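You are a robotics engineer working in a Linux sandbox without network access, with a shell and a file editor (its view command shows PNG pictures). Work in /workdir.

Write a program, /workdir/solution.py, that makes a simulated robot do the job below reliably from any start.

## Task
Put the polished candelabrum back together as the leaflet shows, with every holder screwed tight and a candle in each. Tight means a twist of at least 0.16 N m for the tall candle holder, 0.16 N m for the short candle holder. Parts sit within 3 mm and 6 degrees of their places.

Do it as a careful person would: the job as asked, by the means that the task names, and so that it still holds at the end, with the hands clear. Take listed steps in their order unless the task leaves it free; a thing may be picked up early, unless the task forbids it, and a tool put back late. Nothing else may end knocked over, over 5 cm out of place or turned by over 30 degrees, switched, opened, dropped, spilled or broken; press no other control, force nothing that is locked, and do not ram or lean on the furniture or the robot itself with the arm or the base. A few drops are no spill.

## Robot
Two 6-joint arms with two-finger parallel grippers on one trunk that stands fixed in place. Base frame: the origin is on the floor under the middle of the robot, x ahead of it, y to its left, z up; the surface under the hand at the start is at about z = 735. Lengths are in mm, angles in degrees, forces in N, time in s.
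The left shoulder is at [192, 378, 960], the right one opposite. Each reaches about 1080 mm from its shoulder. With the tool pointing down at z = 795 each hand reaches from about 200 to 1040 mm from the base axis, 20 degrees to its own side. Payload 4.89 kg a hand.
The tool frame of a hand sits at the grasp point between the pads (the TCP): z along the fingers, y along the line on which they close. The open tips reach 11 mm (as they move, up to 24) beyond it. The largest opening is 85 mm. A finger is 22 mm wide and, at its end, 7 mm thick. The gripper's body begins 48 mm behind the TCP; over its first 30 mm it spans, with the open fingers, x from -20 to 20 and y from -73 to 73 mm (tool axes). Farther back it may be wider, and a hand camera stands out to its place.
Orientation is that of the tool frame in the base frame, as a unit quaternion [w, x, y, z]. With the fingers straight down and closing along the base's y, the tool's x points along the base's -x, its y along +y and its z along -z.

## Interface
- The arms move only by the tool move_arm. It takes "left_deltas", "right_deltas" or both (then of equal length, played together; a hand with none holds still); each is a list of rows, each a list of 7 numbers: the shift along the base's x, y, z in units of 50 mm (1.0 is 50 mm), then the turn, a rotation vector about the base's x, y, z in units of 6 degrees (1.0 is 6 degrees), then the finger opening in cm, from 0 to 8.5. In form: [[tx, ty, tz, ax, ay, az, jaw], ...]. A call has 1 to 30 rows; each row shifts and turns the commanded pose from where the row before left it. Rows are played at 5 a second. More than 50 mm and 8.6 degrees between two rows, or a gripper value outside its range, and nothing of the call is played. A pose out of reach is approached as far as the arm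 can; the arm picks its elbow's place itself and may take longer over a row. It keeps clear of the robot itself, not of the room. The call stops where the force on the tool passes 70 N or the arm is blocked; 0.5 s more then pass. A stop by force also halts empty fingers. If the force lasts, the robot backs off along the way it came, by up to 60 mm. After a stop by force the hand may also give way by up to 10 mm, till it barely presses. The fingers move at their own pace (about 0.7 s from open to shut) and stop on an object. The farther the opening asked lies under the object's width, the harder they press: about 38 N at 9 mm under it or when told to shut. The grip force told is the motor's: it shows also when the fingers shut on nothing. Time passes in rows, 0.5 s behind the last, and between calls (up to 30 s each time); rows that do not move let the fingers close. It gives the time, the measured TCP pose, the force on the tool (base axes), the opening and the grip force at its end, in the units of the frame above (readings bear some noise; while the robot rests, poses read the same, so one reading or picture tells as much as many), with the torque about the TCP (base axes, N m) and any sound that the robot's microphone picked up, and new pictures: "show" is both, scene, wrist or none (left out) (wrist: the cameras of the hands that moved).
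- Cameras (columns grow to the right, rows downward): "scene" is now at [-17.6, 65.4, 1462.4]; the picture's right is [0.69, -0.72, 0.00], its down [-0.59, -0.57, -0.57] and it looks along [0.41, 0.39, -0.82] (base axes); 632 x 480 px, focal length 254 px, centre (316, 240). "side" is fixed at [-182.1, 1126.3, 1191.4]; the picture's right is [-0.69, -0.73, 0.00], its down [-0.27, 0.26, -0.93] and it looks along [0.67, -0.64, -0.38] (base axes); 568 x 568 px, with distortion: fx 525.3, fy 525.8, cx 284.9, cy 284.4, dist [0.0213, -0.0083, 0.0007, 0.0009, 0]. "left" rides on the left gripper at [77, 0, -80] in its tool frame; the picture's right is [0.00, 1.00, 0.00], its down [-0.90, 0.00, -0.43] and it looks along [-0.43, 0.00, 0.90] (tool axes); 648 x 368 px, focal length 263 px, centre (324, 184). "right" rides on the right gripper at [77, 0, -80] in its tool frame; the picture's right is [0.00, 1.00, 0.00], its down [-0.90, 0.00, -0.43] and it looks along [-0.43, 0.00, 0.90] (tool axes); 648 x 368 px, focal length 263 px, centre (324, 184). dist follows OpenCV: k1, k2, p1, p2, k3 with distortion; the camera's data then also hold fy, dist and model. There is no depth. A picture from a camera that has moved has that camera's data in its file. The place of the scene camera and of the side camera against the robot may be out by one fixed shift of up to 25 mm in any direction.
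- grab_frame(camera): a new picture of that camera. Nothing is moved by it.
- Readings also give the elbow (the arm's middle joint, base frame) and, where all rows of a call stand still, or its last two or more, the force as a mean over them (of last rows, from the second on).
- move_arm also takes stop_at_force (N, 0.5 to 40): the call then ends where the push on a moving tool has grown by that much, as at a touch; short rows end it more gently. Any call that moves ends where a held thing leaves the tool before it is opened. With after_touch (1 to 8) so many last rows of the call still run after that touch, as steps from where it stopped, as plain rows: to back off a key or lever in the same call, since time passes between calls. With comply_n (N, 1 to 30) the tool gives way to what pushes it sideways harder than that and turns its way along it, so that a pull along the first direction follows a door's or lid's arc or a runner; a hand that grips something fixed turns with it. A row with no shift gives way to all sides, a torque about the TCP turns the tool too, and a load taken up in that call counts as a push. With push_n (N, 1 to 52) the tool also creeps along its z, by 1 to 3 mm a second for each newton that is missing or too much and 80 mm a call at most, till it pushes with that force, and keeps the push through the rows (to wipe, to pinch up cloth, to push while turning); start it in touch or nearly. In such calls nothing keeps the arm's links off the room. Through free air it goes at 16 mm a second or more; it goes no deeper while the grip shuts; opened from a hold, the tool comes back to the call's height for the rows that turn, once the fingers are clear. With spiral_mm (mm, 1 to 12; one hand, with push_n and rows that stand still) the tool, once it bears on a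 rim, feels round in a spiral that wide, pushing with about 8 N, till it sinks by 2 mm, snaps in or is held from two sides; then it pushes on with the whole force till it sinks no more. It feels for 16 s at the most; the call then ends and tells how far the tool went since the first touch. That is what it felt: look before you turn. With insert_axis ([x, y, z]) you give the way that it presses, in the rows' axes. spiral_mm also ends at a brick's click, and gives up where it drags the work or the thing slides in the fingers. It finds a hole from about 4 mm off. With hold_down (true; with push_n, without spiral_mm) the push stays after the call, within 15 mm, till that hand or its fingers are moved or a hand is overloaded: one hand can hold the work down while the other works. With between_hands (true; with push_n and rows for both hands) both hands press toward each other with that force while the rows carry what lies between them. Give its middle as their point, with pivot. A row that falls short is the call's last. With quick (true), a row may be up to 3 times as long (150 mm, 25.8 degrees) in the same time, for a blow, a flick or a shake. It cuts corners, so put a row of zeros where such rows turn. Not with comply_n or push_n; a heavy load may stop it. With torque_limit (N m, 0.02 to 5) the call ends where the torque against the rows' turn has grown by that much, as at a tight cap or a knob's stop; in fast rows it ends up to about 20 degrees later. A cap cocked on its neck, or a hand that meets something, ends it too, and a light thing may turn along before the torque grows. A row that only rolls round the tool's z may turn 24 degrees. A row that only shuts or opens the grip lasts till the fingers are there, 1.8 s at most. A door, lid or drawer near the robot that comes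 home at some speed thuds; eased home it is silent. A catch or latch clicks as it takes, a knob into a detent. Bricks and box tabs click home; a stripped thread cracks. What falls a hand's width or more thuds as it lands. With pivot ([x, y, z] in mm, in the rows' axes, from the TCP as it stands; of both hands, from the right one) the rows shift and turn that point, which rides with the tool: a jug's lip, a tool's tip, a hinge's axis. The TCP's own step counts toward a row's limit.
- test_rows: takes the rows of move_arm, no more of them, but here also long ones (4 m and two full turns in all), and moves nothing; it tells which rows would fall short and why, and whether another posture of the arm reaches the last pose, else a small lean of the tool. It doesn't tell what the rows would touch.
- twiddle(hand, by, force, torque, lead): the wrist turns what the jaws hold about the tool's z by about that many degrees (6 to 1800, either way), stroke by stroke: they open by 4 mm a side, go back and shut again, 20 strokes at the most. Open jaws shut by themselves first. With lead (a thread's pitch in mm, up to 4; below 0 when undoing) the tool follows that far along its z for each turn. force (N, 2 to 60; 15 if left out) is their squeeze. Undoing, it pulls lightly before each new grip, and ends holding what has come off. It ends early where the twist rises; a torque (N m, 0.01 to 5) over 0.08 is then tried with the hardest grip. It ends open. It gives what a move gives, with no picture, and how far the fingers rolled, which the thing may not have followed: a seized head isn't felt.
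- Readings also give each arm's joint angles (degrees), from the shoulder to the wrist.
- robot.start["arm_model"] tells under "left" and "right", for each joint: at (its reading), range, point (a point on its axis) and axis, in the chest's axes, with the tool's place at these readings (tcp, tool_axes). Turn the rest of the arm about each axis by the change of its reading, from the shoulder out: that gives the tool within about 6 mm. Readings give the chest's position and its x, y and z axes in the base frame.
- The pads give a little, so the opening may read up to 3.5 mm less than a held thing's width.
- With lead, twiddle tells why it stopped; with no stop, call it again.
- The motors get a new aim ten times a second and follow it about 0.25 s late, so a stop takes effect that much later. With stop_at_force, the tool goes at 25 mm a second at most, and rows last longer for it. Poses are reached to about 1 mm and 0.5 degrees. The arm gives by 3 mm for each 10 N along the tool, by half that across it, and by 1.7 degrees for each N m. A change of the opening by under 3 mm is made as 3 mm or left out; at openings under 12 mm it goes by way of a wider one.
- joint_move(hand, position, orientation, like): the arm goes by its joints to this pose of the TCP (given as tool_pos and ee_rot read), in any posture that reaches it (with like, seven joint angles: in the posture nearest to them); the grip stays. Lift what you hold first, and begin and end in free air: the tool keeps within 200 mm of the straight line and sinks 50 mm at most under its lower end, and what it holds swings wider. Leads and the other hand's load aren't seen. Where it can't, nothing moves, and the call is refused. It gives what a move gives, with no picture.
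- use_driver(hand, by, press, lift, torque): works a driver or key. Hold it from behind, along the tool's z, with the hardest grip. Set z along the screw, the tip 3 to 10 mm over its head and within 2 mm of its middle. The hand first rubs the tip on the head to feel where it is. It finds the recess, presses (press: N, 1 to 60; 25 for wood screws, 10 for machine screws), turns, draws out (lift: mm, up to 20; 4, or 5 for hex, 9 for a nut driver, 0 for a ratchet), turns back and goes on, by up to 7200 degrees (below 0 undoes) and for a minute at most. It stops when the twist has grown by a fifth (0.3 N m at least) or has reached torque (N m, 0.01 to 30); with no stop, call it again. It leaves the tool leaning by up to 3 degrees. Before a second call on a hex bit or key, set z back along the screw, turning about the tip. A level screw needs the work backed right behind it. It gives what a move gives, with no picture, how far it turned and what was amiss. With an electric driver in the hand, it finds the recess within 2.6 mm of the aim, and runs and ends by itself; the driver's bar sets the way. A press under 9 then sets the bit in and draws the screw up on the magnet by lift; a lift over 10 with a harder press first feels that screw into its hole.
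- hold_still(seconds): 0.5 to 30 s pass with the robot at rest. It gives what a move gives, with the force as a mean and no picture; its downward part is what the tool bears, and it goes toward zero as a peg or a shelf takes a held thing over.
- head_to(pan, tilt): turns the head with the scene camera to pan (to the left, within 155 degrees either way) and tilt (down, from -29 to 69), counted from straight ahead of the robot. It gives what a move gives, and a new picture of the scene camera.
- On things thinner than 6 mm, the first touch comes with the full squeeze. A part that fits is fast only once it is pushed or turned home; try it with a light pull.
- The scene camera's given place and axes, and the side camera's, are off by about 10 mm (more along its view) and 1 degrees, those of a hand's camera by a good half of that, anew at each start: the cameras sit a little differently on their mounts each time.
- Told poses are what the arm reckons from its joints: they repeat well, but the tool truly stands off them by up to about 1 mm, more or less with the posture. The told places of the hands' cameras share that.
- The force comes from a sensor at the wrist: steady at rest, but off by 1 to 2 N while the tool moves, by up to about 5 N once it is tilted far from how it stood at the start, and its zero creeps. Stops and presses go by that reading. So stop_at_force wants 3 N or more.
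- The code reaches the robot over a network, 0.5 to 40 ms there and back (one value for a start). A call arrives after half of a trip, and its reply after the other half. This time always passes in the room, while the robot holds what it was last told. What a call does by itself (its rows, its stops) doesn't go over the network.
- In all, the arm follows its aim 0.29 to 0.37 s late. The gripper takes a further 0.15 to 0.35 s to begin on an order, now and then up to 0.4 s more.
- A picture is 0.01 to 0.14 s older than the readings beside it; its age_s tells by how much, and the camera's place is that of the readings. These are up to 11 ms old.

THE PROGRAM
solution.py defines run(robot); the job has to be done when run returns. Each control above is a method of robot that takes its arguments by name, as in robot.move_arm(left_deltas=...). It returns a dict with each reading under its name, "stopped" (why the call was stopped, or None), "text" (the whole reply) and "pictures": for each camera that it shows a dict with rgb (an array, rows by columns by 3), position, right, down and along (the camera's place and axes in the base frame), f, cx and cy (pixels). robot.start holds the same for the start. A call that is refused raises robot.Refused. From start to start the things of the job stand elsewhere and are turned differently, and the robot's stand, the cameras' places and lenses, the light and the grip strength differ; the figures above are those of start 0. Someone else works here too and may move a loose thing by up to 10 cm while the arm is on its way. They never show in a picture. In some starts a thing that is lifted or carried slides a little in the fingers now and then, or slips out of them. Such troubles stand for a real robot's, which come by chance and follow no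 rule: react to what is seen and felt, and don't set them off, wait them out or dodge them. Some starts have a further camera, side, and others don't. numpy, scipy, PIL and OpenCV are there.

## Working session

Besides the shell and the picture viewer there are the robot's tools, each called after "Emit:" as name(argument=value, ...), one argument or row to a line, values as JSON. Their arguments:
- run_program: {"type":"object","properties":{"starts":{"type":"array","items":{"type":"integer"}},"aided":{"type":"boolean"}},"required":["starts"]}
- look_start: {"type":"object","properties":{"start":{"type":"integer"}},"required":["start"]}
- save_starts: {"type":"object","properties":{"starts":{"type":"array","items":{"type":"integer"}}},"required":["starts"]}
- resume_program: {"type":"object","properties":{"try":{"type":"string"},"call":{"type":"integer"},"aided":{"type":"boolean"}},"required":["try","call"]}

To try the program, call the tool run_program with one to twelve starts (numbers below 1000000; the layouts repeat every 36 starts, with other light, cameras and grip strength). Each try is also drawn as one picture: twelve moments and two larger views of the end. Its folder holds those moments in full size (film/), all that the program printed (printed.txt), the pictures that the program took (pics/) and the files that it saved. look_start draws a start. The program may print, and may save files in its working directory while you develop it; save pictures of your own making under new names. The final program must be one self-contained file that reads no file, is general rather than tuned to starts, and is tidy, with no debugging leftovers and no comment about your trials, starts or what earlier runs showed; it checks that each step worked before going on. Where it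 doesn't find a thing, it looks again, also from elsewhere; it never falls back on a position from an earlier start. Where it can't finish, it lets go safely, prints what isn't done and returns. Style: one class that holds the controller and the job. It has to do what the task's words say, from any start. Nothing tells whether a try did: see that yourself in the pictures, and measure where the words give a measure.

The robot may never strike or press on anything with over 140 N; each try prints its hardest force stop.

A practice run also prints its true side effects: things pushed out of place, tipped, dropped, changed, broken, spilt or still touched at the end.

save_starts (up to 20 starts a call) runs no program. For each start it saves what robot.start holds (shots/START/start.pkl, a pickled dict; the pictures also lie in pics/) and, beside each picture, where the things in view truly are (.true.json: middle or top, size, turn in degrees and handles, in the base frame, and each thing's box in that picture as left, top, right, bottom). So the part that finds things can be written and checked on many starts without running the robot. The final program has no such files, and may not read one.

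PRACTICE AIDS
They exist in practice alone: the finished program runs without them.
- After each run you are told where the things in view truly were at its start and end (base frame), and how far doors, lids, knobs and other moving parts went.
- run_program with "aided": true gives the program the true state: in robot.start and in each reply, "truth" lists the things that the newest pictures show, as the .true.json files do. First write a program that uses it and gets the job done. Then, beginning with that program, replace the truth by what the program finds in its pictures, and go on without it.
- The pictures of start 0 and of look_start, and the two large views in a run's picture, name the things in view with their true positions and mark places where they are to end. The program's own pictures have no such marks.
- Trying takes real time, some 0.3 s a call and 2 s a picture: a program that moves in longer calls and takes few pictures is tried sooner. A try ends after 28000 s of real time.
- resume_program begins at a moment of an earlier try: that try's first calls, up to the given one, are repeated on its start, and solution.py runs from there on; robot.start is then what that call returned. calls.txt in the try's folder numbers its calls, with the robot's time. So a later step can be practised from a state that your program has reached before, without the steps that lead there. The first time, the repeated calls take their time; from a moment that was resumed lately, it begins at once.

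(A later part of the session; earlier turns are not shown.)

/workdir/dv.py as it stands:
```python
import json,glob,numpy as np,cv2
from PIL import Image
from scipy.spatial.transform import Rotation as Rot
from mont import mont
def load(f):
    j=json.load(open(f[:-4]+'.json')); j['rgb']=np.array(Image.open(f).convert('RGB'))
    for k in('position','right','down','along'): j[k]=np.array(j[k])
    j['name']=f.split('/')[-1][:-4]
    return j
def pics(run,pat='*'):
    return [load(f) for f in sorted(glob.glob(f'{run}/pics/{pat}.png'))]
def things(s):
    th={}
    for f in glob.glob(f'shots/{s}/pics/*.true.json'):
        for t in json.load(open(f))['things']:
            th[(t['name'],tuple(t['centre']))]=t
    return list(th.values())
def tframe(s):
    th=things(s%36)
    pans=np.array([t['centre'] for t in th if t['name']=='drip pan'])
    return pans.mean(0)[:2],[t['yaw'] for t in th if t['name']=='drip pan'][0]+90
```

```bash
cd /workdir; cat src/40_handle.py
```

```text
    # ------------------------------------------------------------------ looking before handling

    def close_views(self, target, distance, hands=None):
        """Two pictures of a place from close by, from different sides."""
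        hands = hands or self.hands_for(target)
        ahead = self.bearing(target - self.arms[hands[0]].root)
        views = [self.look(hands, target, distance, ahead + turn, pitch) for turn, pitch in ((45, 66), (-35, 84))]
        if not any(views):
            raise RuntimeError("no camera gets near enough to look")
        return list(filter(None, views))

    def others(self, part):
        return [other for other in self.parts if other is not part]

    def loose(self, kind):
        return [part for part in self.of_kind(kind) if part.place is None]

    def lose(self, part):
        self.parts, self.lost = self.others(part), True

    def inspect(self, part):
        """Looks closely at a loose part. What is there takes its place in the list; None if nothing is."""
        views = self.close_views(part.middle, 150.0 + 0.7 * self.shapes[part.kind].radius + 0.4 * self.shapes[part.kind].height)
        scenes = self.scenes(views, part.kind, self.others(part))
        kinds = [place.kind for place in PLACES if not self.fitted(place)]
        kinds = [kind for kind in SMALL_KINDS if kind in kinds] if part.kind in SMALL_KINDS else [part.kind]
        fit = self.identify(kinds, part.middle, scenes, 16.0)
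        self.dev_part('inspect', fit, part)  #DEV
        if not self.plausible(fit):
            self.lose(part)
            self.barren.append(part)
            return None
        fit.sure, fit.views = True, views
        self.parts = self.others(part) + [fit]
        return fit

    def search(self):
        """Looks over the table again, each time from another side; forgets the parts that have gone, finds the missing."""
        self.searches += 1
        self.note('search', self.searches, self.missing())  #DEV
        views = self.overview((35.0, -35.0, 90.0, -90.0, 15.0, 60.0, -60.0)[(self.searches - 1) % 7])
        self.parts = [part for part in self.parts
                      if part.place or part.kind == "base" or self.match_near(part, views, 9.0) > -0.1]
        self.take_stock(views)
        self.lost = False
        self.dev_stock()  #DEV

    def look_for(self, kind):
        """Searches till nothing is lost and a loose part of this kind is known. It may have been taken for another."""
        for _ in range(4):
            if self.lost:
                self.search()
            doubtful = [part for some in SMALL_KINDS for part in self.loose(some) if kind in SMALL_KINDS]
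            for part in sorted(doubtful, key=lambda part: (part.sure, part.merit)):
                if not self.loose(kind):
                    self.inspect(part)
            if self.loose(kind):
                return
            self.lost = True
        raise RuntimeError(f"no {kind} is to be found")

    def match_near(self, part, views, reach):
        """How well the part matches the pictures at the best place within reach, from -1 to 1."""
        scenes = self.nearest_scenes(self.scenes(views, part.kind, self.others(part)), part.middle, 3)
        match = self.best_move(part, scenes, reach, 2 * int(np.ceil(reach / 3.0)) + 1, cell=2.0).match
        if reach == 9.0 and match < 0.3: self.note('  near', part.kind, self.in_mat_axes(part.middle).round(), round(match, 2))  #DEV
        return match

    def still_there(self, part, views):
        self.note('  still', part.kind, round(self.match_near(part, views, 2.0), 2), round(self.match_near(part, views, 15.0), 2))  #DEV
        return self.match_near(part, views, 2.0) > max(self.match_near(part, views, 15.0) - 0.3, -0.25)

    # ------------------------------------------------------------------ grips

    def margins(self, hand, poses, width, opening, rise=LIFT, retreat=BACK_OFF, without=None):
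        """The room that the hand has at each pose, coming along its fingers or going up; -99 if it has none."""
        back = np.zeros_like(poses)
        back[:, :3] = -self.tool_axes(poses)[:, :, 2]
        above = np.minimum(*(self.clearance(hand, poses, jaws, self.table_top()) for jaws in (width, opening)))
        gaps = np.where(above > 1.2, 60.0, -99.0)
        things = self.things(without) + self.arm_solids(self.other(hand), self.rest_pose(self.other(hand)))
        for station, jaws in ((poses, opening), (poses, width), (poses + retreat / 2 * back, opening),
                              (poses + retreat * back, opening), (self.raised(poses, rise / 2), width),
                              (self.raised(poses, rise), width)):
            fit = gaps > 1.5
            gaps[fit] = np.minimum(gaps[fit], self.clearance(hand, station[fit], jaws, things))
        return np.where(gaps > 1.5, gaps, -99.0)

    def strain(self, hand, poses, gaps):
        """How awkward each pose is: tight, tilted, near the end of a joint or far from the present heading."""
        slack = self.posture_at(hand, poses).slack
        return (5.0 * np.maximum(10.0 - gaps, 0.0) + 0.8 * np.abs(poses[:, 4]) + 0.05 * np.maximum(120.0 - slack[:, 5], 0.0)
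                + 0.8 * np.maximum(30.0 - slack.min(1), 0.0) + 0.03 * np.abs(self.wrap(poses[:, 3] - self.pose(hand)[3])))

    def grip_place(self, part, askew=0.0):
        """Where the fingers meet a part and how wide it is there; on a lying part they may be set askew."""
        if not askew:
            width, height = KINDS[part.kind].grip
            return part.foot + height * part.axes[:, 2], width
        across = self.heading(part.yaw + askew + 90.0)
        extent = (part.foot - part.middle + self.shapes[part.kind].points @ part.axes.T) @ across
        return part.middle + (extent.max() + extent.min()) / 2 * across, np.ptp(extent)

    def grip_poses(self, place, width, yaws, tilts, bite):
        """Poses in which the finger tips reach by bite beyond the gripping place."""
        poses = np.array([[0.0, 0.0, 0.0, yaw, tilt] for yaw in yaws for tilt in tilts])
        poses[:, :3] = place - (self.tip_reach(width) - bite) * self.tool_axes(poses)[:, :, 2]
        return poses

    def failures(self, poses):
        """For each pose, how many grips much like it have failed."""
        apart = np.abs(poses[:, None] - np.reshape(self.misgrips, (-1, 5)))
        return ((np.linalg.norm(apart[..., :3], axis=2) < 25.0) & (np.abs(self.wrap(2.0 * apart[..., 3])) < 50.0)
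                & (apart[..., 4] < 10.0)).sum(1)

    def grips(self, part, askew=0.0, cramped=False):
        """The workable ways to take a part, the easiest first; failing all others, those with a short approach.

        An overturned pan is pinched by its rim, with the fingers' lowest corners flush on the ground.
        """
        rise, retreat = (30.0, 35.0) if cramped else (LIFT, BACK_OFF)
        place, width = self.grip_place(part, askew)
        if part.kind == "branch":
            yaws = part.yaw + np.array([45.0, 135.0, 225.0, 315.0])
        elif part.tilt % 180:
            yaws = part.yaw + askew + np.array([0.0, 180.0])
        else:
            yaws = self.mat.yaw + np.arange(0.0, 360.0, 15.0)
        leeway = 0.25 * width if askew % 90 or part.kind == "branch" else 4.5
        flush = part.kind == "pan" and part.tilt == 180
        bites = {0.0: 0.0} if flush else BITES
        grips = []
        for hand, (spare, wide_cost), bite in itertools.product(self.calibrated, SPARES.items(), bites):
            if width + spare > 85.0:
                continue
            poses = self.grip_poses(place, width, yaws, LYING_TILTS if part.tilt else TILTS, bite)
            if flush:
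                poses[:, :3] += 3.0 * UP - FINGER_HALF * np.sign(poses[:, 4:]) * self.tool_axes(poses)[:, :, 0]
            gaps = self.margins(hand, poses, width, width + spare, rise, retreat, part)
            costs = self.strain(hand, poses, gaps) + wide_cost + bites[bite] + 150.0 * self.failures(poses)
            grips += [SimpleNamespace(hand=hand, pose=pose, bite=bite, width=width, leeway=leeway, flush=flush,
                                      opening=width + spare, rise=rise, retreat=retreat, cost=cost + 60.0 * cramped)
                      for pose, cost in zip(poses[gaps > 0], costs[gaps > 0])]
        return sorted(grips, key=lambda grip: grip.cost) if grips or cramped else self.grips(part, askew, True)

    def hold(self, part, pose, width):
        """How a part sits in a hand that closes on it at this pose, and the hand's tilt, if any, that stands it up."""
        axes, height = self.tool_axes(pose), KINDS[part.kind].grip[1]
        if abs(part.axes[:, 2] @ axes[:, 1]) > 0.2:
            own_axes, foot, upright = axes.T @ part.axes, (part.foot - pose[:3]) @ axes, None
        else:
            lean = part.tilt if abs(self.wrap(part.yaw - pose[3])) < 90.0 else -part.tilt
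            own_axes, upright = axes.T @ (self.part_axes(pose[3], lean) if part.tilt else part.axes), self.wrap(pose[4] + lean)
            foot = (part.foot + height * part.axes[:, 2] - pose[:3]) @ axes * [1, 0, 1] - height * own_axes[:, 2]
        return SimpleNamespace(kind=part.kind, foot=foot, axes=own_axes, tilt=part.tilt, upright=upright,
                               hull=foot + self.shapes[part.kind].hull @ own_axes.T, width=width)

    def backed(self, pose, by):
        return np.array([*(pose[:3] - by * self.tool_axes(pose)[:, 2]), *pose[3:]])

    def holding(self, hand):
        return bool(self.held[hand]) and self.reading[f"{hand}_grip_width"] > self.jaw[hand] + 2.5

    def pick(self, part, grip):
        """Takes the part and lifts it. False if it isn't where it was seen or isn't caught well."""
        hand = grip.hand
        self.rest(self.other(hand))
        self.set_jaw(hand, grip.opening)
        if not self.travel(hand, self.backed(grip.pose, grip.retreat)):
            raise RuntimeError(f"there is no way to the {part.kind}")
        view = self.picture(hand)
        if not self.still_there(part, [view]):
            self.note('not there any more')  #DEV
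            part.sure = False
            return False
        exact = self.align(part, part.views + [view])[0] if part.tilt == 0 and KINDS[part.kind].rims else part
        self.dev_part('exact', exact, part)  #DEV
        pose = grip.pose + [*(exact.foot - part.foot), exact.yaw - part.yaw, 0.0]
        self.slide(hand, self.backed(pose, 0.7 * grip.retreat))
        self.slide(hand, pose, stop_at_force=5.0)
        arrived = np.linalg.norm(self.pose(hand)[:3] - pose[:3]) < 3.0
        if arrived and grip.flush:
            self.set_jaw(hand, grip.width + 6.0)
            self.slide(hand, self.raised(pose, -9.0), 2.0, stop_at_force=3.0)
        width = self.set_jaw(hand, grip.width - grip.leeway - SQUEEZE) if arrived else 0.0
        self.note('pick', part.kind, hand, pose[3:].round(), 'bite', grip.bite, 'open', grip.opening, 'cost', round(grip.cost), 'w', width, self.reading[f'{hand}_grasp_force'], (self.pose(hand) - pose)[:3].round(1))  #DEV
        if abs(width - grip.width) > grip.leeway:
            self.set_jaw(hand, grip.opening)
            self.slide(hand, self.backed(pose, grip.retreat))
            self.misgrips.append(pose)
            part.sure = False
            return False
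        self.held[hand] = self.hold(exact, np.array([*self.pose(hand)[:3], *pose[3:]]), width)
        self.parts = self.others(part)
        for station, step in zip(self.way_up(hand, pose, grip.rise), (10.0, 20.0, 20.0)):
            if not (self.slide(hand, station, step) and self.holding(hand)):
                raise RuntimeError(f"the {part.kind} slipped out or got caught")
        return True

    def way_up(self, hand, pose, rise):
        """The stations of a lift. A part from near the table's front is first brought inward, low over the felt."""
        low, short = self.raised(pose, 14.0), -60.0 - self.in_mat_axes(pose[:3])[0]
        for inward in short * np.array([1.0, 0.7, 0.4]) if short > 20.0 else ():
            inside = low + [*inward * self.heading(self.mat.yaw), 0.0, 0.0]
            high = self.raised(inside, rise - 14.0)
            way = np.vstack([np.linspace(low, inside, 10), np.linspace(inside, high, 5)])
            if self.clearance(hand, way, self.held[hand].width, self.things(), self.load_balls(hand)).min() > 4.0:
                return low, inside, high
        return self.raised(pose, 25.0), self.raised(pose, rise)

    def release(self, hand):
        """Opens the hand and draws it back along its fingers."""
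        self.set_jaw(hand, self.held[hand].width + RELEASE)
        self.held[hand], pose = None, self.pose(hand)
        self.slide(hand, self.within_reach(hand, pose, self.backed(pose, BACK_OFF)))

    # ------------------------------------------------------------------ setting parts down

    def free_spots(self, hand, kind, without):
        """Places on the felt with room for a part, the roomiest and handiest first."""
        radius = self.shapes[kind].radius
        spots = self.grid(self.on_mat(0.0, 0.0), self.mat.yaw, MAT_HALF - radius - 25.0, 15.0).reshape(-1, 3)
        spots = spots[np.linalg.norm(spots - self.base().foot, axis=1) > SPREAD + 15.0]
        balls = np.stack([np.column_stack([spots + z * UP, np.full(len(spots), 40.0 + radius)]) for z in (20.0, 110.0)])
        room = self.distance(self.things(without), balls).min(0) + 40.0
        unhandy = sum(np.maximum(np.abs(np.linalg.norm((spots - self.arms[user].root)[:, :2], axis=1) - 580.0), 120.0)
                      for user in (hand, self.hands_for(self.base().foot)[0]))
        chosen = []
        near_front = np.maximum(-20.0 - self.in_mat_axes(spots)[:, 0], 0.0)
        for index in np.argsort(0.12 * unhandy + 0.4 * near_front - np.minimum(room, 80.0)):
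            if room[index] > 12.0 and all(np.linalg.norm(spots[index] - spot) > 50.0 for spot in chosen):
                chosen.append(spots[index])
        return chosen[:25]

    def landings(self, hand, held, tilt, without=None):
        """Poses that set a held part down on the felt with the hand at this tilt, each with the part as left."""
        shape, upward = self.shapes[held.kind], self.tool_axes(np.array([0.0, 0.0, 0.0, 0.0, tilt]))[2]
        lean = np.degrees(np.arccos(np.clip(upward @ held.axes[:, 2], -1.0, 1.0)))
        rest = min(KINDS[held.kind].tilts, key=lambda rest: abs(lean - rest))
        for spot in self.free_spots(hand, held.kind, without):
            poses = np.array([[0.0, 0.0, 0.0, yaw, tilt] for yaw in np.arange(0.0, 360.0, 60.0 if rest else 30.0)])
            axes = self.tool_axes(poses)
            poses[:, :3] = spot - axes @ (held.foot + shape.height / 2 * held.axes[:, 2])
            poses[:, 2] = MAT_Z + 2.0 - ((held.foot + shape.points @ held.axes.T) @ upward).min()
            gaps = self.margins(hand, poses, held.width, held.width + RELEASE, without=without)
            for index in np.argsort(self.strain(hand, poses, gaps))[:None if rest else 1]:
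                if gaps[index] > 6.0:
                    own_x, _, own_z = (axes[index] @ held.axes).T
                    yield poses[index], self.put(held.kind, spot, self.bearing(own_z if rest % 180 else own_x), rest)

    def set_down(self, hand, pose, part):
        """Leaves the held part on the felt. False, with nothing moved, if there is no way to the pose."""
        if not self.travel(hand, self.raised(pose, LIFT)):
            return False
        self.slide(hand, self.raised(pose, 35.0))
        self.slide(hand, self.raised(pose, -12.0), stop_at_force=3.0)
        self.note('set down', part.kind, part.tilt, self.in_mat_axes(part.middle).round(), pose[3:].round(), 'dz', (self.pose(hand) - pose)[2].round(1))  #DEV
        self.parts.append(part)
        self.release(hand)
        return True

    def standing_tilts(self, held):
        """The hand's tilts at which a held part comes to stand once it is let go; if it is upside down, to tip over."""
        if held.upright is None:
            return []
        leeway = 84.0 if held.tilt > 150.0 else 22.0 if held.kind == "collar" else 4.0
        tilts = np.clip([held.upright, held.upright - 20.0 * np.sign(held.upright)], min(LYING_TILTS), max(LYING_TILTS))
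        return [float(tilt) for tilt in tilts if abs(held.upright - tilt) < leeway]

    def shifts(self, part, grips):
        """Ways to move a part to free felt, as grip, landing and the part as left; those that stand it up first."""
        options = {}
        for grip in grips:
            held = self.hold(part, grip.pose, grip.width)
            costs = {tilt: 0.8 * abs(tilt) + 2.0 * abs(held.upright - tilt) for tilt in self.standing_tilts(held)}
            for tilt, cost in {grip.pose[4]: 200.0 + part.tilt, **costs}.items():
                options.setdefault((grip.hand, grip.pose[4], grip.bite, tilt), (grip.cost + cost, grip, held, tilt))
        for _, grip, held, tilt in sorted(options.values(), key=lambda option: option[0]):
            for pose, left in itertools.islice(self.landings(grip.hand, held, tilt, part), 8):
                yield grip, pose, left

    def onward_cost(self, part, left, seating_cost):
        """How awkward the next grip would be if the part were left so: one that stands it up, or one that seats it."""
        if np.linalg.norm(left.middle - part.middle) < 30.0 and left.axes[:, 2] @ part.axes[:, 2] > 0.98:
            return np.inf
        self.parts = self.others(part) + [left]
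        grips = self.grips(left)
        self.parts = self.others(left) + [part]
        if left.tilt:
            return min((grip.cost for grip in grips if self.standing_tilts(self.hold(left, grip.pose, grip.width))), default=np.inf)
        return min((grip.cost + seating_cost(grip) for grip in grips), default=np.inf)

    def shift(self, part, seating_cost):
        """Moves a part to where a next grip can stand it up or seat it. False if there is no way to."""
        for askew in ASKEW if part.tilt % 180 else (0.0,):
            plans = []
            for grip, pose, left in itertools.islice(self.shifts(part, self.grips(part, askew)), 32):
                cost = self.onward_cost(part, left, seating_cost)
                if cost < np.inf:
                    plans.append((cost + 2.0 * left.tilt, grip, pose, left))
                if cost < 70.0:
                    break
            if plans:
                _, grip, pose, left = min(plans, key=lambda plan: plan[0])
                if self.pick(part, grip) and not self.set_down(grip.hand, pose, left):
                    self.recover()
                return True
        return False

    def easiest(self, kind):
        """The loose part of a kind that is simplest to take; of equals, the one nearest to the base."""
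        def effort(part):
            grips = self.grips(part) if part.tilt else None
            return 0.0 if grips is None else 100.0 + grips[0].cost if grips else 1000.0

        return min(self.loose(kind), key=lambda part: (effort(part), not part.sure, self.from_base(part)))

    def choose(self, place):
        """A loose part for a place, stood up if it lay, and a grip with which it can be seated there."""
        seating_cost = self.seating_cost(place)
        for _ in range(8):
            self.look_for(place.kind)
            part = self.inspect(self.easiest(place.kind))
            if part is None or part.kind != place.kind:
                continue
            best = None if part.tilt else min(self.grips(part), key=lambda grip: grip.cost + seating_cost(grip), default=None)
            if best and seating_cost(best) < np.inf:
                return part, best
            if not (self.shift(part, seating_cost) or self.clear_around(part)):
                raise RuntimeError(f"there is no way to take the {place.kind}")
        raise RuntimeError(f"no {place.kind} could be found and stood up")

    def move_aside(self, part):
        return self.shift(part, self.seating_cost(next(place for place in PLACES if place.kind == part.kind)))

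    def clear_around(self, part):
        """Moves a loose neighbour away from a part that can't be gripped. False if there is none to move."""
        def apart(other):
            return np.linalg.norm((other.middle - part.middle)[:2]) - self.shapes[other.kind].radius

        neighbours = [other for other in self.others(part) if not other.place and other.kind != "base" and apart(other) < 110.0]
        for other in sorted(neighbours, key=apart)[:3]:
            other = self.inspect(other)
            if other is None or self.move_aside(other):
                return True
        return False

    def make_room(self):
        """Moves parts from under the branch's spread while they can still be reached."""
        for _ in range(6):
            near = [part for kind in ("tall holder", "short holder") for part in self.loose(kind) if self.from_base(part) < SPREAD]
            if self.lost:
                self.search()
            elif near:
                part = self.inspect(near[0])
                if part and self.from_base(part) < SPREAD and not self.move_aside(part):
                    self.clear_around(part)
```

```bash
cd /workdir; cat src/50_job.py; cat dd.py t34.py t37.py pp.py ed.py
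```

```text
    # ------------------------------------------------------------------ the candelabrum

    def fitted(self, place):
        return next((part for part in self.parts if part.place is place), None)

    def seat(self, place):
        """The part of a place as it is to stand there, going by the base."""
        base = self.base()
        if place.arm is None:
            return self.put(place.kind, base.foot, base.yaw, z=place.z)
        return self.put(place.kind, base.foot + ARM_REACH * self.heading(base.yaw + 90.0 * place.arm), z=place.z)

    def carry_along(self, shift, turn=0.0):
        """Shifts and turns the base and all that is fitted to it."""
        pivot = self.base().foot
        for part in self.parts:
            if part.place or part.kind == "base":
                moved = (pivot + shift + self.spin(turn) @ (part.foot - pivot) - part.foot) * [1, 1, 0]
                part.foot, part.middle, part.yaw = part.foot + moved, part.middle + moved, part.yaw + turn
                part.axes = self.part_axes(part.yaw, part.tilt)

    def find_base(self):
        """Looks over the table for the base, which isn't where it was."""
        base, views = self.base(), self.overview(0.0)
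        scenes = self.scenes(views, "base", [])
        fits = [self.identify(["base"], spot, self.nearest_scenes(scenes, spot, 5)) for spot in self.spots(scenes, 100, [752])[:3]]
        found = max(filter(self.plausible, fits), key=lambda fit: fit.merit, default=None)
        self.note('find base', found and (found.foot - base.foot).round())  #DEV
        if found:
            self.carry_along(found.foot - base.foot, (found.yaw - base.yaw + 45.0) % 90.0 - 45.0)

    def locate(self, place, hand):
        """Looks at the rod, stud or cup of a place with this hand, and tells just where its part is to stand."""
        hands = [hand] + [other for other in self.calibrated if other != hand]
        for _ in range(2):
            base, seat = self.base(), self.seat(place)
            if place.arm is None and place.kind != "candle":
                found, support = self.align(base, self.close_views(base.foot + 60.0 * UP, 215.0, hands), 8.0)
                shift, turn = found.foot - base.foot, found.yaw - base.yaw
            else:
                under = [part for part in self.parts if part.place and part.place.arm == place.arm]
                lines = (self.rims(self.put(under[-1].kind, seat.foot, z=under[-1].z)) if under
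                         else self.ring(seat.foot - 0.5 * UP, DISC[0]))
                (shift, support), turn = self.snap(self.close_views(seat.foot, 150.0, hands), lines, 8.0), 0.0
            self.note('locate', hand, shift.round(1), round(turn, 1), round(support, 2))  #DEV
            if support > 0.3:
                self.carry_along(shift, turn)
                return self.seat(place)
            self.find_base()
        raise RuntimeError(f"the place of the {place.kind} can't be made out")

    def seat_poses(self, hand, held, seat, place):
        """Poses in which this hand can stand the held part on its seat and leave it, the easiest first."""
        if held.kind == "branch":
            yaws = seat.yaw + np.array([45.0, 135.0, 225.0, 315.0])
        else:
            yaws = np.arange(0.0, 360.0, 15.0)
        poses = np.array([[0.0, 0.0, 0.0, yaw, held.upright] for yaw in yaws])
        poses[:, :3] = seat.foot - self.tool_axes(poses) @ held.foot
        retreat = 22.0 if "holder" in held.kind else BACK_OFF
        gaps = self.margins(hand, poses, held.width, held.width + RELEASE, place.entry - place.z + 10.0, retreat)
        if "holder" in held.kind:
            gaps[(self.posture_at(hand, poses).slack[:, 5] < 110.0) | (abs(held.upright) > 1.0)] = -99.0
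        costs = self.strain(hand, poses, gaps)
        order = [index for index in np.argsort(costs) if gaps[index] > 0.0]
        return poses[order], costs[order]

    def seating_cost(self, place):
        """A function that tells how awkward it is to seat a part that was taken with a given grip."""
        @functools.lru_cache(maxsize=None)
        def cost(hand, tilt, bite):
            pose = self.grip_poses(grip_place, width, [seat.yaw + 45.0], [tilt], bite)[0]
            return min(self.seat_poses(hand, self.hold(seat, pose, width), seat, place)[1], default=np.inf)

        seat = self.seat(place)
        grip_place, width = self.grip_place(seat)
        return lambda grip: cost(grip.hand, grip.pose[4], grip.bite)

    def touch(self, hand, pose):
        """Goes down till the held part bears; how far that is above the pose, or None if it bore on nothing."""
        free = self.slide(hand, self.raised(pose, -8.0), stop_at_force=3.0)
        self.note('  touch', not free, 'left', (self.pose(hand) - pose)[[2, 0, 1]].round(1), self.reading[f'{hand}_contact_force'], self.reading[f'{hand}_grip_width'])  #DEV
        return None if free or not self.holding(hand) else self.pose(hand)[2] - pose[2]

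    def press(self, hand):
        self.bear_down(hand, 4, push_n=6.0, insert_axis=(-UP).tolist())

    def feel_around(self, hand, pose):
        """Searches for the hole under light pressure, and moves the pose over where that ended."""
        self.bear_down(hand, 3, push_n=6.0, spiral_mm=4.0, insert_axis=(-UP).tolist())
        self.note('  spiral', (self.pose(hand) - pose)[[2, 0, 1]].round(1))  #DEV
        pose[:2] = self.pose(hand)[:2]

    def lower(self, hand, pose, place):
        """Lets the held part down over its rod or stud, or into its cup. True if it got there."""
        depth, before, spirals = place.entry - place.z, np.inf, 0
        for _ in range(9):
            left = self.touch(hand, pose)
            if left is None or left > depth + 8.0:
                return False
            stuck, before = left > before - 3.0, left
            if left < SEATED or stuck and left < min(depth / 2, 12.0):
                return True
            if not stuck:
                self.press(hand)
            elif spirals < 2:
                self.feel_around(hand, pose)
                spirals += 1
            else:
                break
        return False

    def start_thread(self, hand, pose):
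        """Sets the held holder on its stud and gives it a first turn. True if it then stands a light pull."""
        for attempt in range(3):
            left = self.touch(hand, pose)
            if left is None or left > THREAD + 12.0:
                return False
            if attempt:
                self.feel_around(hand, pose)
            else:
                self.press(hand)
                self.note('  pressed', round(self.pose(hand)[2] - pose[2], 1))  #DEV
            self.bear_down(hand, 8, -96.0, push_n=3.0)
            turned = self.pose(hand)
            self.slide(hand, self.raised(turned, 5.0), 1.5, stop_at_force=4.0)
            self.note('  pull', round(turned[2] - pose[2], 1), round(self.pose(hand)[2] - turned[2], 1))  #DEV
            if self.holding(hand) and self.pose(hand)[2] < turned[2] + 2.0:
                return True
            self.slide(hand, np.array([*self.pose(hand)[:3], *pose[3:]]))
        return False

    def twist(self, hand):
        """The twist, in N m, that the holder between the fingers stands against a small further turn."""
        self.set_jaw(hand, self.held[hand].width - 10.0)
        pose, before = self.pose(hand), self.reading[f"{hand}_moment"][2]
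        self.slide(hand, pose + [0, 0, 0, -2.0, 0])
        self.note('  twist', before, self.reading[f"{hand}_moment"][2], (self.pose(hand) - pose).round(1))  #DEV
        return abs(self.reading[f"{hand}_moment"][2] - before)

    def screw(self, hand):
        """Screws the holder between the fingers down. True once it is tight."""
        for needed in TIGHT * np.array([1.15, 1.15, 1.15, 1.15, 1.1, 1.05, 1.0]):
            self.ordered[hand] = None
            z = self.pose(hand)[2]  #DEV
            reply = self.command("twiddle", hand=hand, by=1800.0, force=20.0, torque=1.4 * TIGHT, lead=1.0)
            self.note('  twiddle', reply['stopped'], reply.get('fingers rolled'), 'dz', round(self.pose(hand)[2] - z, 1), self.reading[f'{hand}_grip_width'])  #DEV
            if reply["stopped"] and self.twist(hand) > needed:
                return True
        return False

    def sits(self, part, views, reach=3.0):
        """Whether the pictures show the part on its place: by its rims, or a candle by its colour."""
        if KINDS[part.kind].rims:
            shown = self.align(part, views, reach)[1]
        else:
            shown = self.best_move(part, self.scenes(views, part.kind, []), reach, 5).match
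        self.note('  sits' if len(views) == 1 else '  sits2', part.kind, round(shown, 2))  #DEV
        return shown > 0.17

    def confirm(self, part, hand):
        """Looks whether a part sits where it was left: from the hand's place, from close by, and once more after finding the base."""
        if self.sits(part, [self.picture(hand)]) or self.sits(part, self.close_views(part.middle, 170.0)):
            return True
        self.find_base()
        return self.sits(part, self.close_views(part.middle, 170.0), 6.0)

    def hover_over(self, hand, seat, place):
        """Brings the held part over its seat. Gives the pose that seats it and the one now taken."""
        for pose in self.seat_poses(hand, self.held[hand], seat, place)[0][:6]:
            hover = self.within_reach(hand, pose, self.raised(pose, place.entry - place.z + HOVER))
            if self.travel(hand, hover):
                return pose, hover
        raise RuntimeError(f"there is no way to the place of the {place.kind}")

    def fit(self, place):
        """Brings a part to one place of the leaflet and checks that it sits there."""
        if place.kind == "branch":
            self.make_room()
        part, grip = self.choose(place)
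        hand, screwed = grip.hand, "holder" in place.kind
        seat = self.locate(place, hand)
        if not self.pick(part, grip):
            raise RuntimeError(f"the {place.kind} was not caught")
        pose, hover = self.hover_over(hand, seat, place)
        self.dev_hover(hand, seat, pose)  #DEV
        if not self.holding(hand):
            raise RuntimeError(f"the {place.kind} slipped out")
        entered = self.start_thread(hand, pose) if screwed else self.lower(hand, pose, place)
        if not entered and (screwed or self.holding(hand)):
            self.slide(hand, np.array([*pose[:2], *hover[2:]]), 10.0)
            raise RuntimeError(f"the {place.kind} did not go onto its place")
        if screwed and not self.screw(hand):
            self.slack.append(place)
        self.release(hand)
        seat.place = place
        self.parts.append(seat)
        self.dev_part('placed', seat, seat)  #DEV
        if entered:
            there = screwed or self.confirm(seat, hand)
        else:
            there = all(self.sits(seat, [view]) for view in self.close_views(seat.middle, 170.0))
        if not there:
            self.lose(seat)
            raise RuntimeError(f"the {place.kind} does not sit on its place")

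    def recover(self):
        """Frees both hands: what one still holds is set down on the felt."""
        for hand in HANDS:
            held = self.held[hand]
            if held and not self.holding(hand):
                self.held[hand], self.lost, self.barren = None, True, []
                self.set_jaw(hand, held.width + RELEASE)
                self.slide(hand, self.raised(self.pose(hand), 40.0))
            elif held:
                if not any(self.set_down(hand, pose, part) for tilt in self.standing_tilts(held) + [self.pose(hand)[4]]
                           for pose, part in self.landings(hand, held, tilt)):
                    raise RuntimeError(f"there is no room to set the {held.kind} down")

    def let_go(self):
        """Frees the hands whatever it takes, and draws them back as far as there is a way."""
        with contextlib.suppress(*self.troubles):
            self.recover()
        for hand in HANDS:
            with contextlib.suppress(*self.troubles):
                if self.held[hand]:
                    pose = self.pose(hand)
                    self.slide(hand, self.raised(pose, TABLE_Z - pose[2]), stop_at_force=3.0)
                    self.release(hand)
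                if self.mat:
                    self.rest(hand)

    # ------------------------------------------------------------------ the job

    def persist(self, place):
        """Tries a place till its part sits there; raises the last trouble if it never does."""
        for attempts_left in reversed(range(ATTEMPTS)):
            try:
                self.note('=====', place.kind, place.arm)  #DEV
                self.recover()
                self.fit(place)
            except self.troubles as trouble:
                self.note('TROUBLE', trouble)  #DEV
                if not attempts_left:
                    raise
            if self.fitted(place):
                return

    def candles_stand(self):
        """A last look at the whole. A candle that isn't in its holder any more is struck from the list."""
        views = self.close_views(self.base().foot + 190.0 * UP, 260.0)
        fallen = [part for part in self.of_kind("candle") if part.place
                  and not (self.sits(part, views) or self.sits(part, self.close_views(part.middle, 170.0)))]
        for part in fallen:
            self.lose(part)
        return not fallen

    def assemble(self):
        self.take_stock(self.survey())
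        self.dev_stock()  #DEV
        for _ in range(2):
            if self.missing():
                self.search()
        self.look_for("base")
        for _ in range(3):
            for place in PLACES:
                if not self.fitted(place):
                    self.persist(place)
                if self.slack:
                    raise RuntimeError(f"a {place.kind} does not get tight")
            if self.candles_stand():
                return

    def run(self):
        try:
            self.assemble()
        except Exception as trouble:
            import traceback; self.note('END', traceback.format_exc())  #DEV
            print(f"Stopped: {trouble}.")
        self.let_go()
        undone = [place.kind for place in PLACES if not self.fitted(place) or place in self.slack]
        print("Not done: " + ", ".join(undone) + "." if undone else "The candelabrum is put together.")
import pickle,glob,time,numpy as np,cv2,importlib.util,sys,os
from types import SimpleNamespace
from mont import mont
np.set_printoptions(precision=2,suppress=True,linewidth=200)
def module(path='solution.py'):
    sp=importlib.util.spec_from_file_location('sol',path); m=importlib.util.module_from_spec(sp); sp.loader.exec_module(m); return m
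S=module()
class Fake:
    Refused=KeyboardInterrupt
    def __init__(s,n): s.start=pickle.load(open(f'shots/{n%36}/start.pkl','rb'))
    def grab_frame(s,camera): return s.start
def runs(): return {int(f.split('start')[1].split('/')[0]):f for f in sorted(glob.glob('runs/*/data.pkl'))}
def data(n):
    V=pickle.load(open(runs()[n],'rb')); J=S.CandelabrumJob(Fake(n)); J.mount=V['mount']
    def un(v):
        if isinstance(v,SimpleNamespace) and hasattr(v,'rgb'):
            if v.rgb.ndim<3: v.rgb=cv2.imdecode(v.rgb,1)
            v.maps={}
            if v.camera in J.mount: J.aim(v,J.mount[v.camera])
        elif isinstance(v,(list,tuple)): [un(a) for a in v]
    un(list(V.values()))
    pans=[t for t in V['truth'] if t['name']=='drip pan']; a=pans[0]['yaw']+90
    cs=[t['centre'] for t in V['truth'] if 'ivory' in t['name']]
    c=(np.mean([t['centre'] for t in pans],0)+J.spin(a)@[72.5,227.5,0]+np.mean(cs,0)+J.spin(a)@[-100,220,0])/2*[1,1,0]
    J.mat=V['truemat']=SimpleNamespace(centre=c,yaw=a)
    V['all']=V.get('calright',[])+V.get('calleft',[])+V['survey']+[v for t,v in V['close']]
    V['all']+=V.get('leaf',[])
    for h in S.HANDS: J.balance(V['cal'+h])
    J.balance([V['scene']])
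    V['wide']=V['calright']+V['calleft']+V['survey']+V.get('leaf',[])
    return J,V
KN={'fluted column':'column','round collar':'collar','candelabrum branch':'branch','drip pan':'pan','ivory candle':'candle','tall candle holder':'tall holder','short candle holder':'short holder'}
def draw(J,v,parts,crop=None,zoom=1):
    im=v.rgb.copy()
    if zoom!=1: im=cv2.resize(im,None,fx=zoom,fy=zoom,interpolation=cv2.INTER_CUBIC)
    for p in parts:
        m=J.cover(p,v)
        if zoom!=1: m=(cv2.resize(m*255,None,fx=zoom,fy=zoom)>127).astype(np.uint8)
        cv2.drawContours(im,cv2.findContours(m,cv2.RETR_EXTERNAL,cv2.CHAIN_APPROX_NONE)[0],-1,(0,255,0),1)
    if crop is not None:
        u,w=(J.project(v,crop[0])*zoom).astype(int); r=crop[1]*zoom
        im=cv2.copyMakeBorder(im,r,r,r,r,0); u=np.clip(u,0,im.shape[1]-2*r); w=np.clip(w,0,im.shape[0]-2*r); im=im[w:w+2*r,u:u+2*r]
    return np.ascontiguousarray(im[::-1,::-1] if v.camera!='scene' else im)

def surveys(): return {int(f.split('start')[1].split('/')[0]):f for f in sorted(glob.glob('runs/*/survey.pkl'))}
def true_mat(J,truth):
    pans=[t for t in truth if t['name']=='drip pan']; a=pans[0]['yaw']+90
    cs=[t['centre'] for t in truth if 'ivory' in t['name']]
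    c=(np.mean([t['centre'] for t in pans],0)+J.spin(a)@[72.5,227.5,0]+np.mean(cs,0)+J.spin(a)@[-100,220,0])/2*[1,1,0]
    return SimpleNamespace(centre=c,yaw=a)
def sdata(n):
    from dv import things
    V=pickle.load(open(surveys()[n],'rb')); J=S.CandelabrumJob(Fake(n)); J.mount=V['mount']; J.cast=V['cast']; J.mat=V['mat']
    for v in V['wide']+V['leaf']:
        if v.rgb.ndim<3: v.rgb=cv2.imdecode(v.rgb,1)
    V['truth']=things(n%36); V['truemat']=true_mat(J,V['truth'])
    return J,V
def state(n,call=None):
    from pp import rundir
    fs=sorted(glob.glob(rundir(n)+'/state*.pkl'),key=lambda f:int(f.split('state')[-1][:-4])); f=fs[0] if call is None else rundir(n)+f'/state{call}.pkl'
    J=S.CandelabrumJob(Fake(0)); vars(J).update(pickle.load(open(f,'rb'))); J.note=lambda *a:print(*a)
    for p in J.parts:
        if p.place: p.place=next(q for q in S.PLACES if (q.kind,q.arm)==(p.place.kind,p.place.arm))
    return J
S.CandelabrumJob.note=lambda s,*a:None
def view_of(J,run,i,opening=45.0):
    from pp import rundir,files
    from dv import load
    f=files(rundir(run))[i]; d=load(f); cam=d['name'].split('_')[1]
    l,_,r=np.linalg.svd(np.stack([d['right'],d['down'],d['along']],1)); ax=l@r
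    v=SimpleNamespace(camera=cam,rgb=d['rgb'],focal=float(d['f']),middle=np.array([d['cx'],d['cy']])-0.5,told_at=d['position'],told_axes=ax,maps={},opening=opening)
    v.tool=ax@S.CAMERA_AXES.T; v.tcp=v.told_at-v.tool@S.CAMERA_AT
    return J.aim(v,J.mount[cam])
def show(J,scenes,parts,P,r=50,z=3,out='v/a.png'):
    def crop(im,v):
        u,w=J.project(v,P).astype(int); im=cv2.copyMakeBorder(im,r,r,r,r,0); u=np.clip(u,0,im.shape[1]-2*r); w=np.clip(w,0,im.shape[0]-2*r)
        return cv2.resize(im[w:w+2*r,u:u+2*r],None,fx=z,fy=z,interpolation=cv2.INTER_NEAREST)[::-1,::-1].copy()
    ims=[draw(J,v,[p],(P,r),z) for p in parts for v,e in scenes]+[crop(np.dstack([(127+127*e).astype(np.uint8)]*3),v) for v,e in scenes]
    if out: mont(ims,out,min(len(ims),6),1)
    return ims
from dd import *
n=int(sys.argv[1]); kind=sys.argv[2]
J,V=sdata(n); J.leaflet=V['leaflet']; J.parts=[p for p in V['parts'] if p.kind!=kind or len(sys.argv)>3]; J.note_fixtures()
P=J.on_mat(*map(float,sys.argv[3:5]),757) if len(sys.argv)>3 else np.array([t for t in V['truth'] if KN.get(t['name'])==kind][0]['centre'],float)
sc=J.scenes(V['wide'],kind,J.parts)
ns=J.nearest_scenes(sc,P,5)
fit=J.identify([kind],P,ns); print(J.in_mat_axes(P),fit and (J.in_mat_axes(fit.middle),fit.tilt,fit.yaw-J.mat.yaw,fit.gain,fit.merit,fit.match))
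show(J,ns,[fit or J.put(kind,P)],P,40,4)
print(J.in_mat_axes(J.spots(sc,14,[750,762,774,786,798])[:16]).round()[:,:2].tolist())
from dd import *
n=int(sys.argv[1]); kind=sys.argv[2]; J,V=sdata(n); J.leaflet=V['leaflet']; J.parts=[p for p in V['parts'] if p.kind not in S.SMALL_KINDS]; J.note_fixtures()
sc=J.scenes(V['wide'],kind,J.parts); ims=[]
for x,y in zip(sys.argv[3::2],sys.argv[4::2]):
    P=J.on_mat(float(x),float(y),752); ns=J.nearest_scenes(sc,P,5); fit=J.identify([kind],P,ns)
    print(fit and (J.in_mat_axes(fit.middle),fit.tilt,fit.yaw-J.mat.yaw,fit.gain,fit.merit,fit.match))
    a=show(J,ns,[fit or J.put(kind,P)],P,50,3,None); k=len(a)//2; ims+=a[:3]+a[k:k+3]
mont(ims,'v/a.png',6,1)
print(J.in_mat_axes(J.leaflet.centre))
# pp.py run cols scale idx... : pictures by order
import sys,glob
from dv import *
def rundir(n): return sorted(glob.glob(f'runs/*_start{n}'))[-1] if '/' not in str(n) else n
def files(run): return sorted([f for f in glob.glob(f'{run}/pics/*.png') if not f.split('/')[-1].startswith('000')],key=lambda f:int(f.split('/')[-1].split('_')[0]))
if __name__=='__main__':
    F=files(rundir(sys.argv[1])); I=[int(i) for i in sys.argv[4:]]
    mont([load(F[i])['rgb'][::-1,::-1] if 'scene' not in F[i] else load(F[i])['rgb'] for i in I],'v/a.png',int(sys.argv[2]),float(sys.argv[3]),[f'p{i}' for i in I])
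def sub(f,a,b):
    s=open(f).read(); assert s.count(a)==1,(f,a,s.count(a)); open(f,'w').write(s.replace(a,b))
def cut(f,a,b,new):
    s=open(f).read(); i=s.index(a); j=s.index(b,i) if b else len(s); open(f,'w').write(s[:i]+new+s[j:])
H,M,E,P,D,J=('src/'+n+'.py' for n in('00_head','10_motion','20_see','30_parts','40_handle','50_job'))
```

View /workdir/runs/037_start1095/film.png

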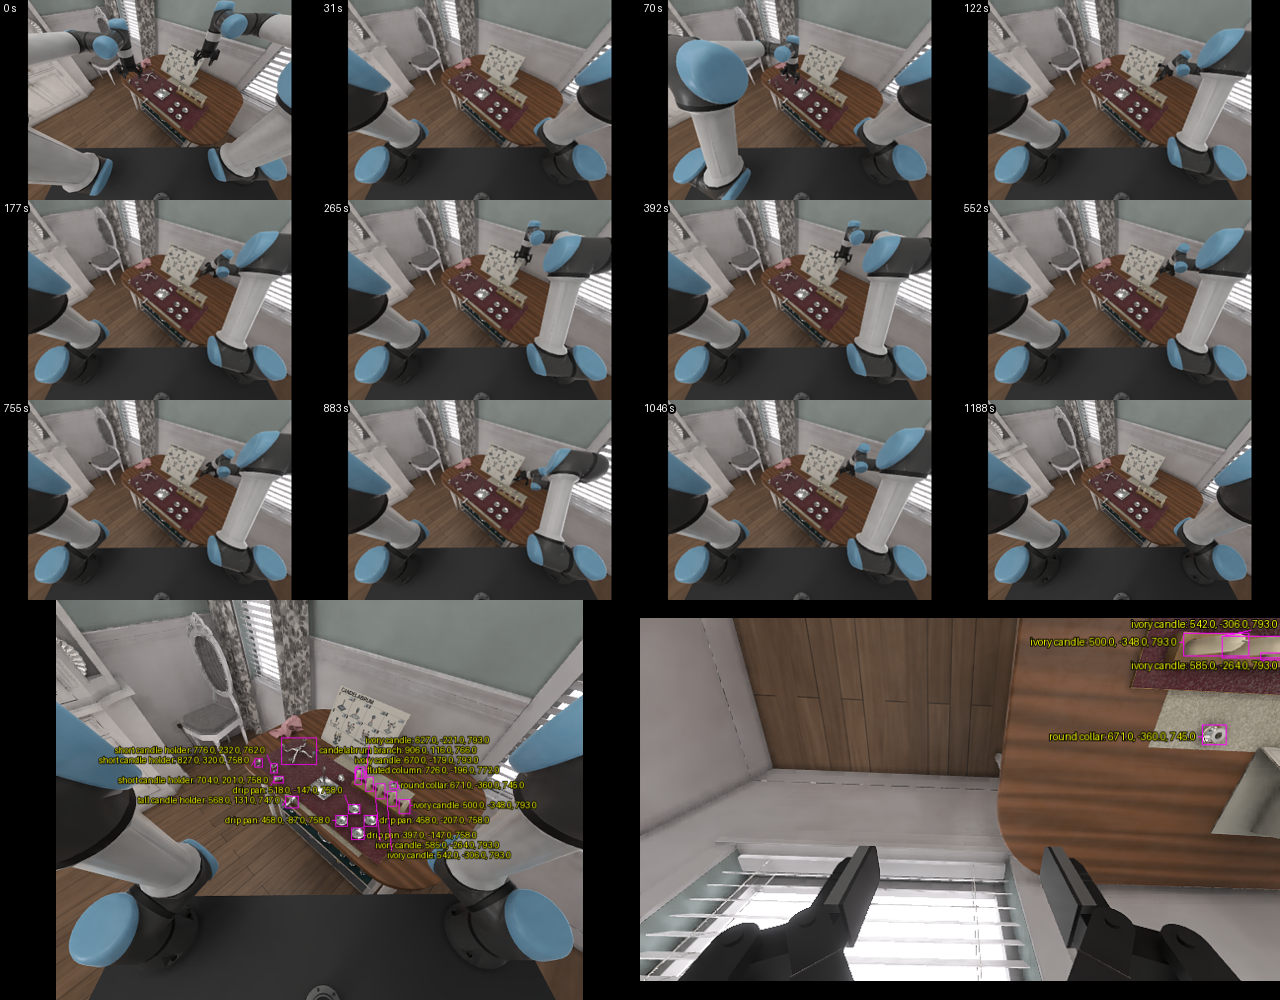

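```bash
cd /workdir; python pp.py 1095 2 1.0 20 21 26 27; cp v/a.png v/b.png; python t37.py 1095 column 152 -72 307 -113
```

```text
(array([152., -72., 772.]), 0, np.float64(45.0), np.float64(359.97504828720236), np.float64(572.2566862021063), np.float64(0.4493120885041878))
(array([ 298.99, -113.68,  753.96]), 81, np.float64(176.275125), np.float64(554.8418520658595), np.float64(494.1493633473493), np.float64(0.8804621044746987))
[339.62 111.77 872.03]
```

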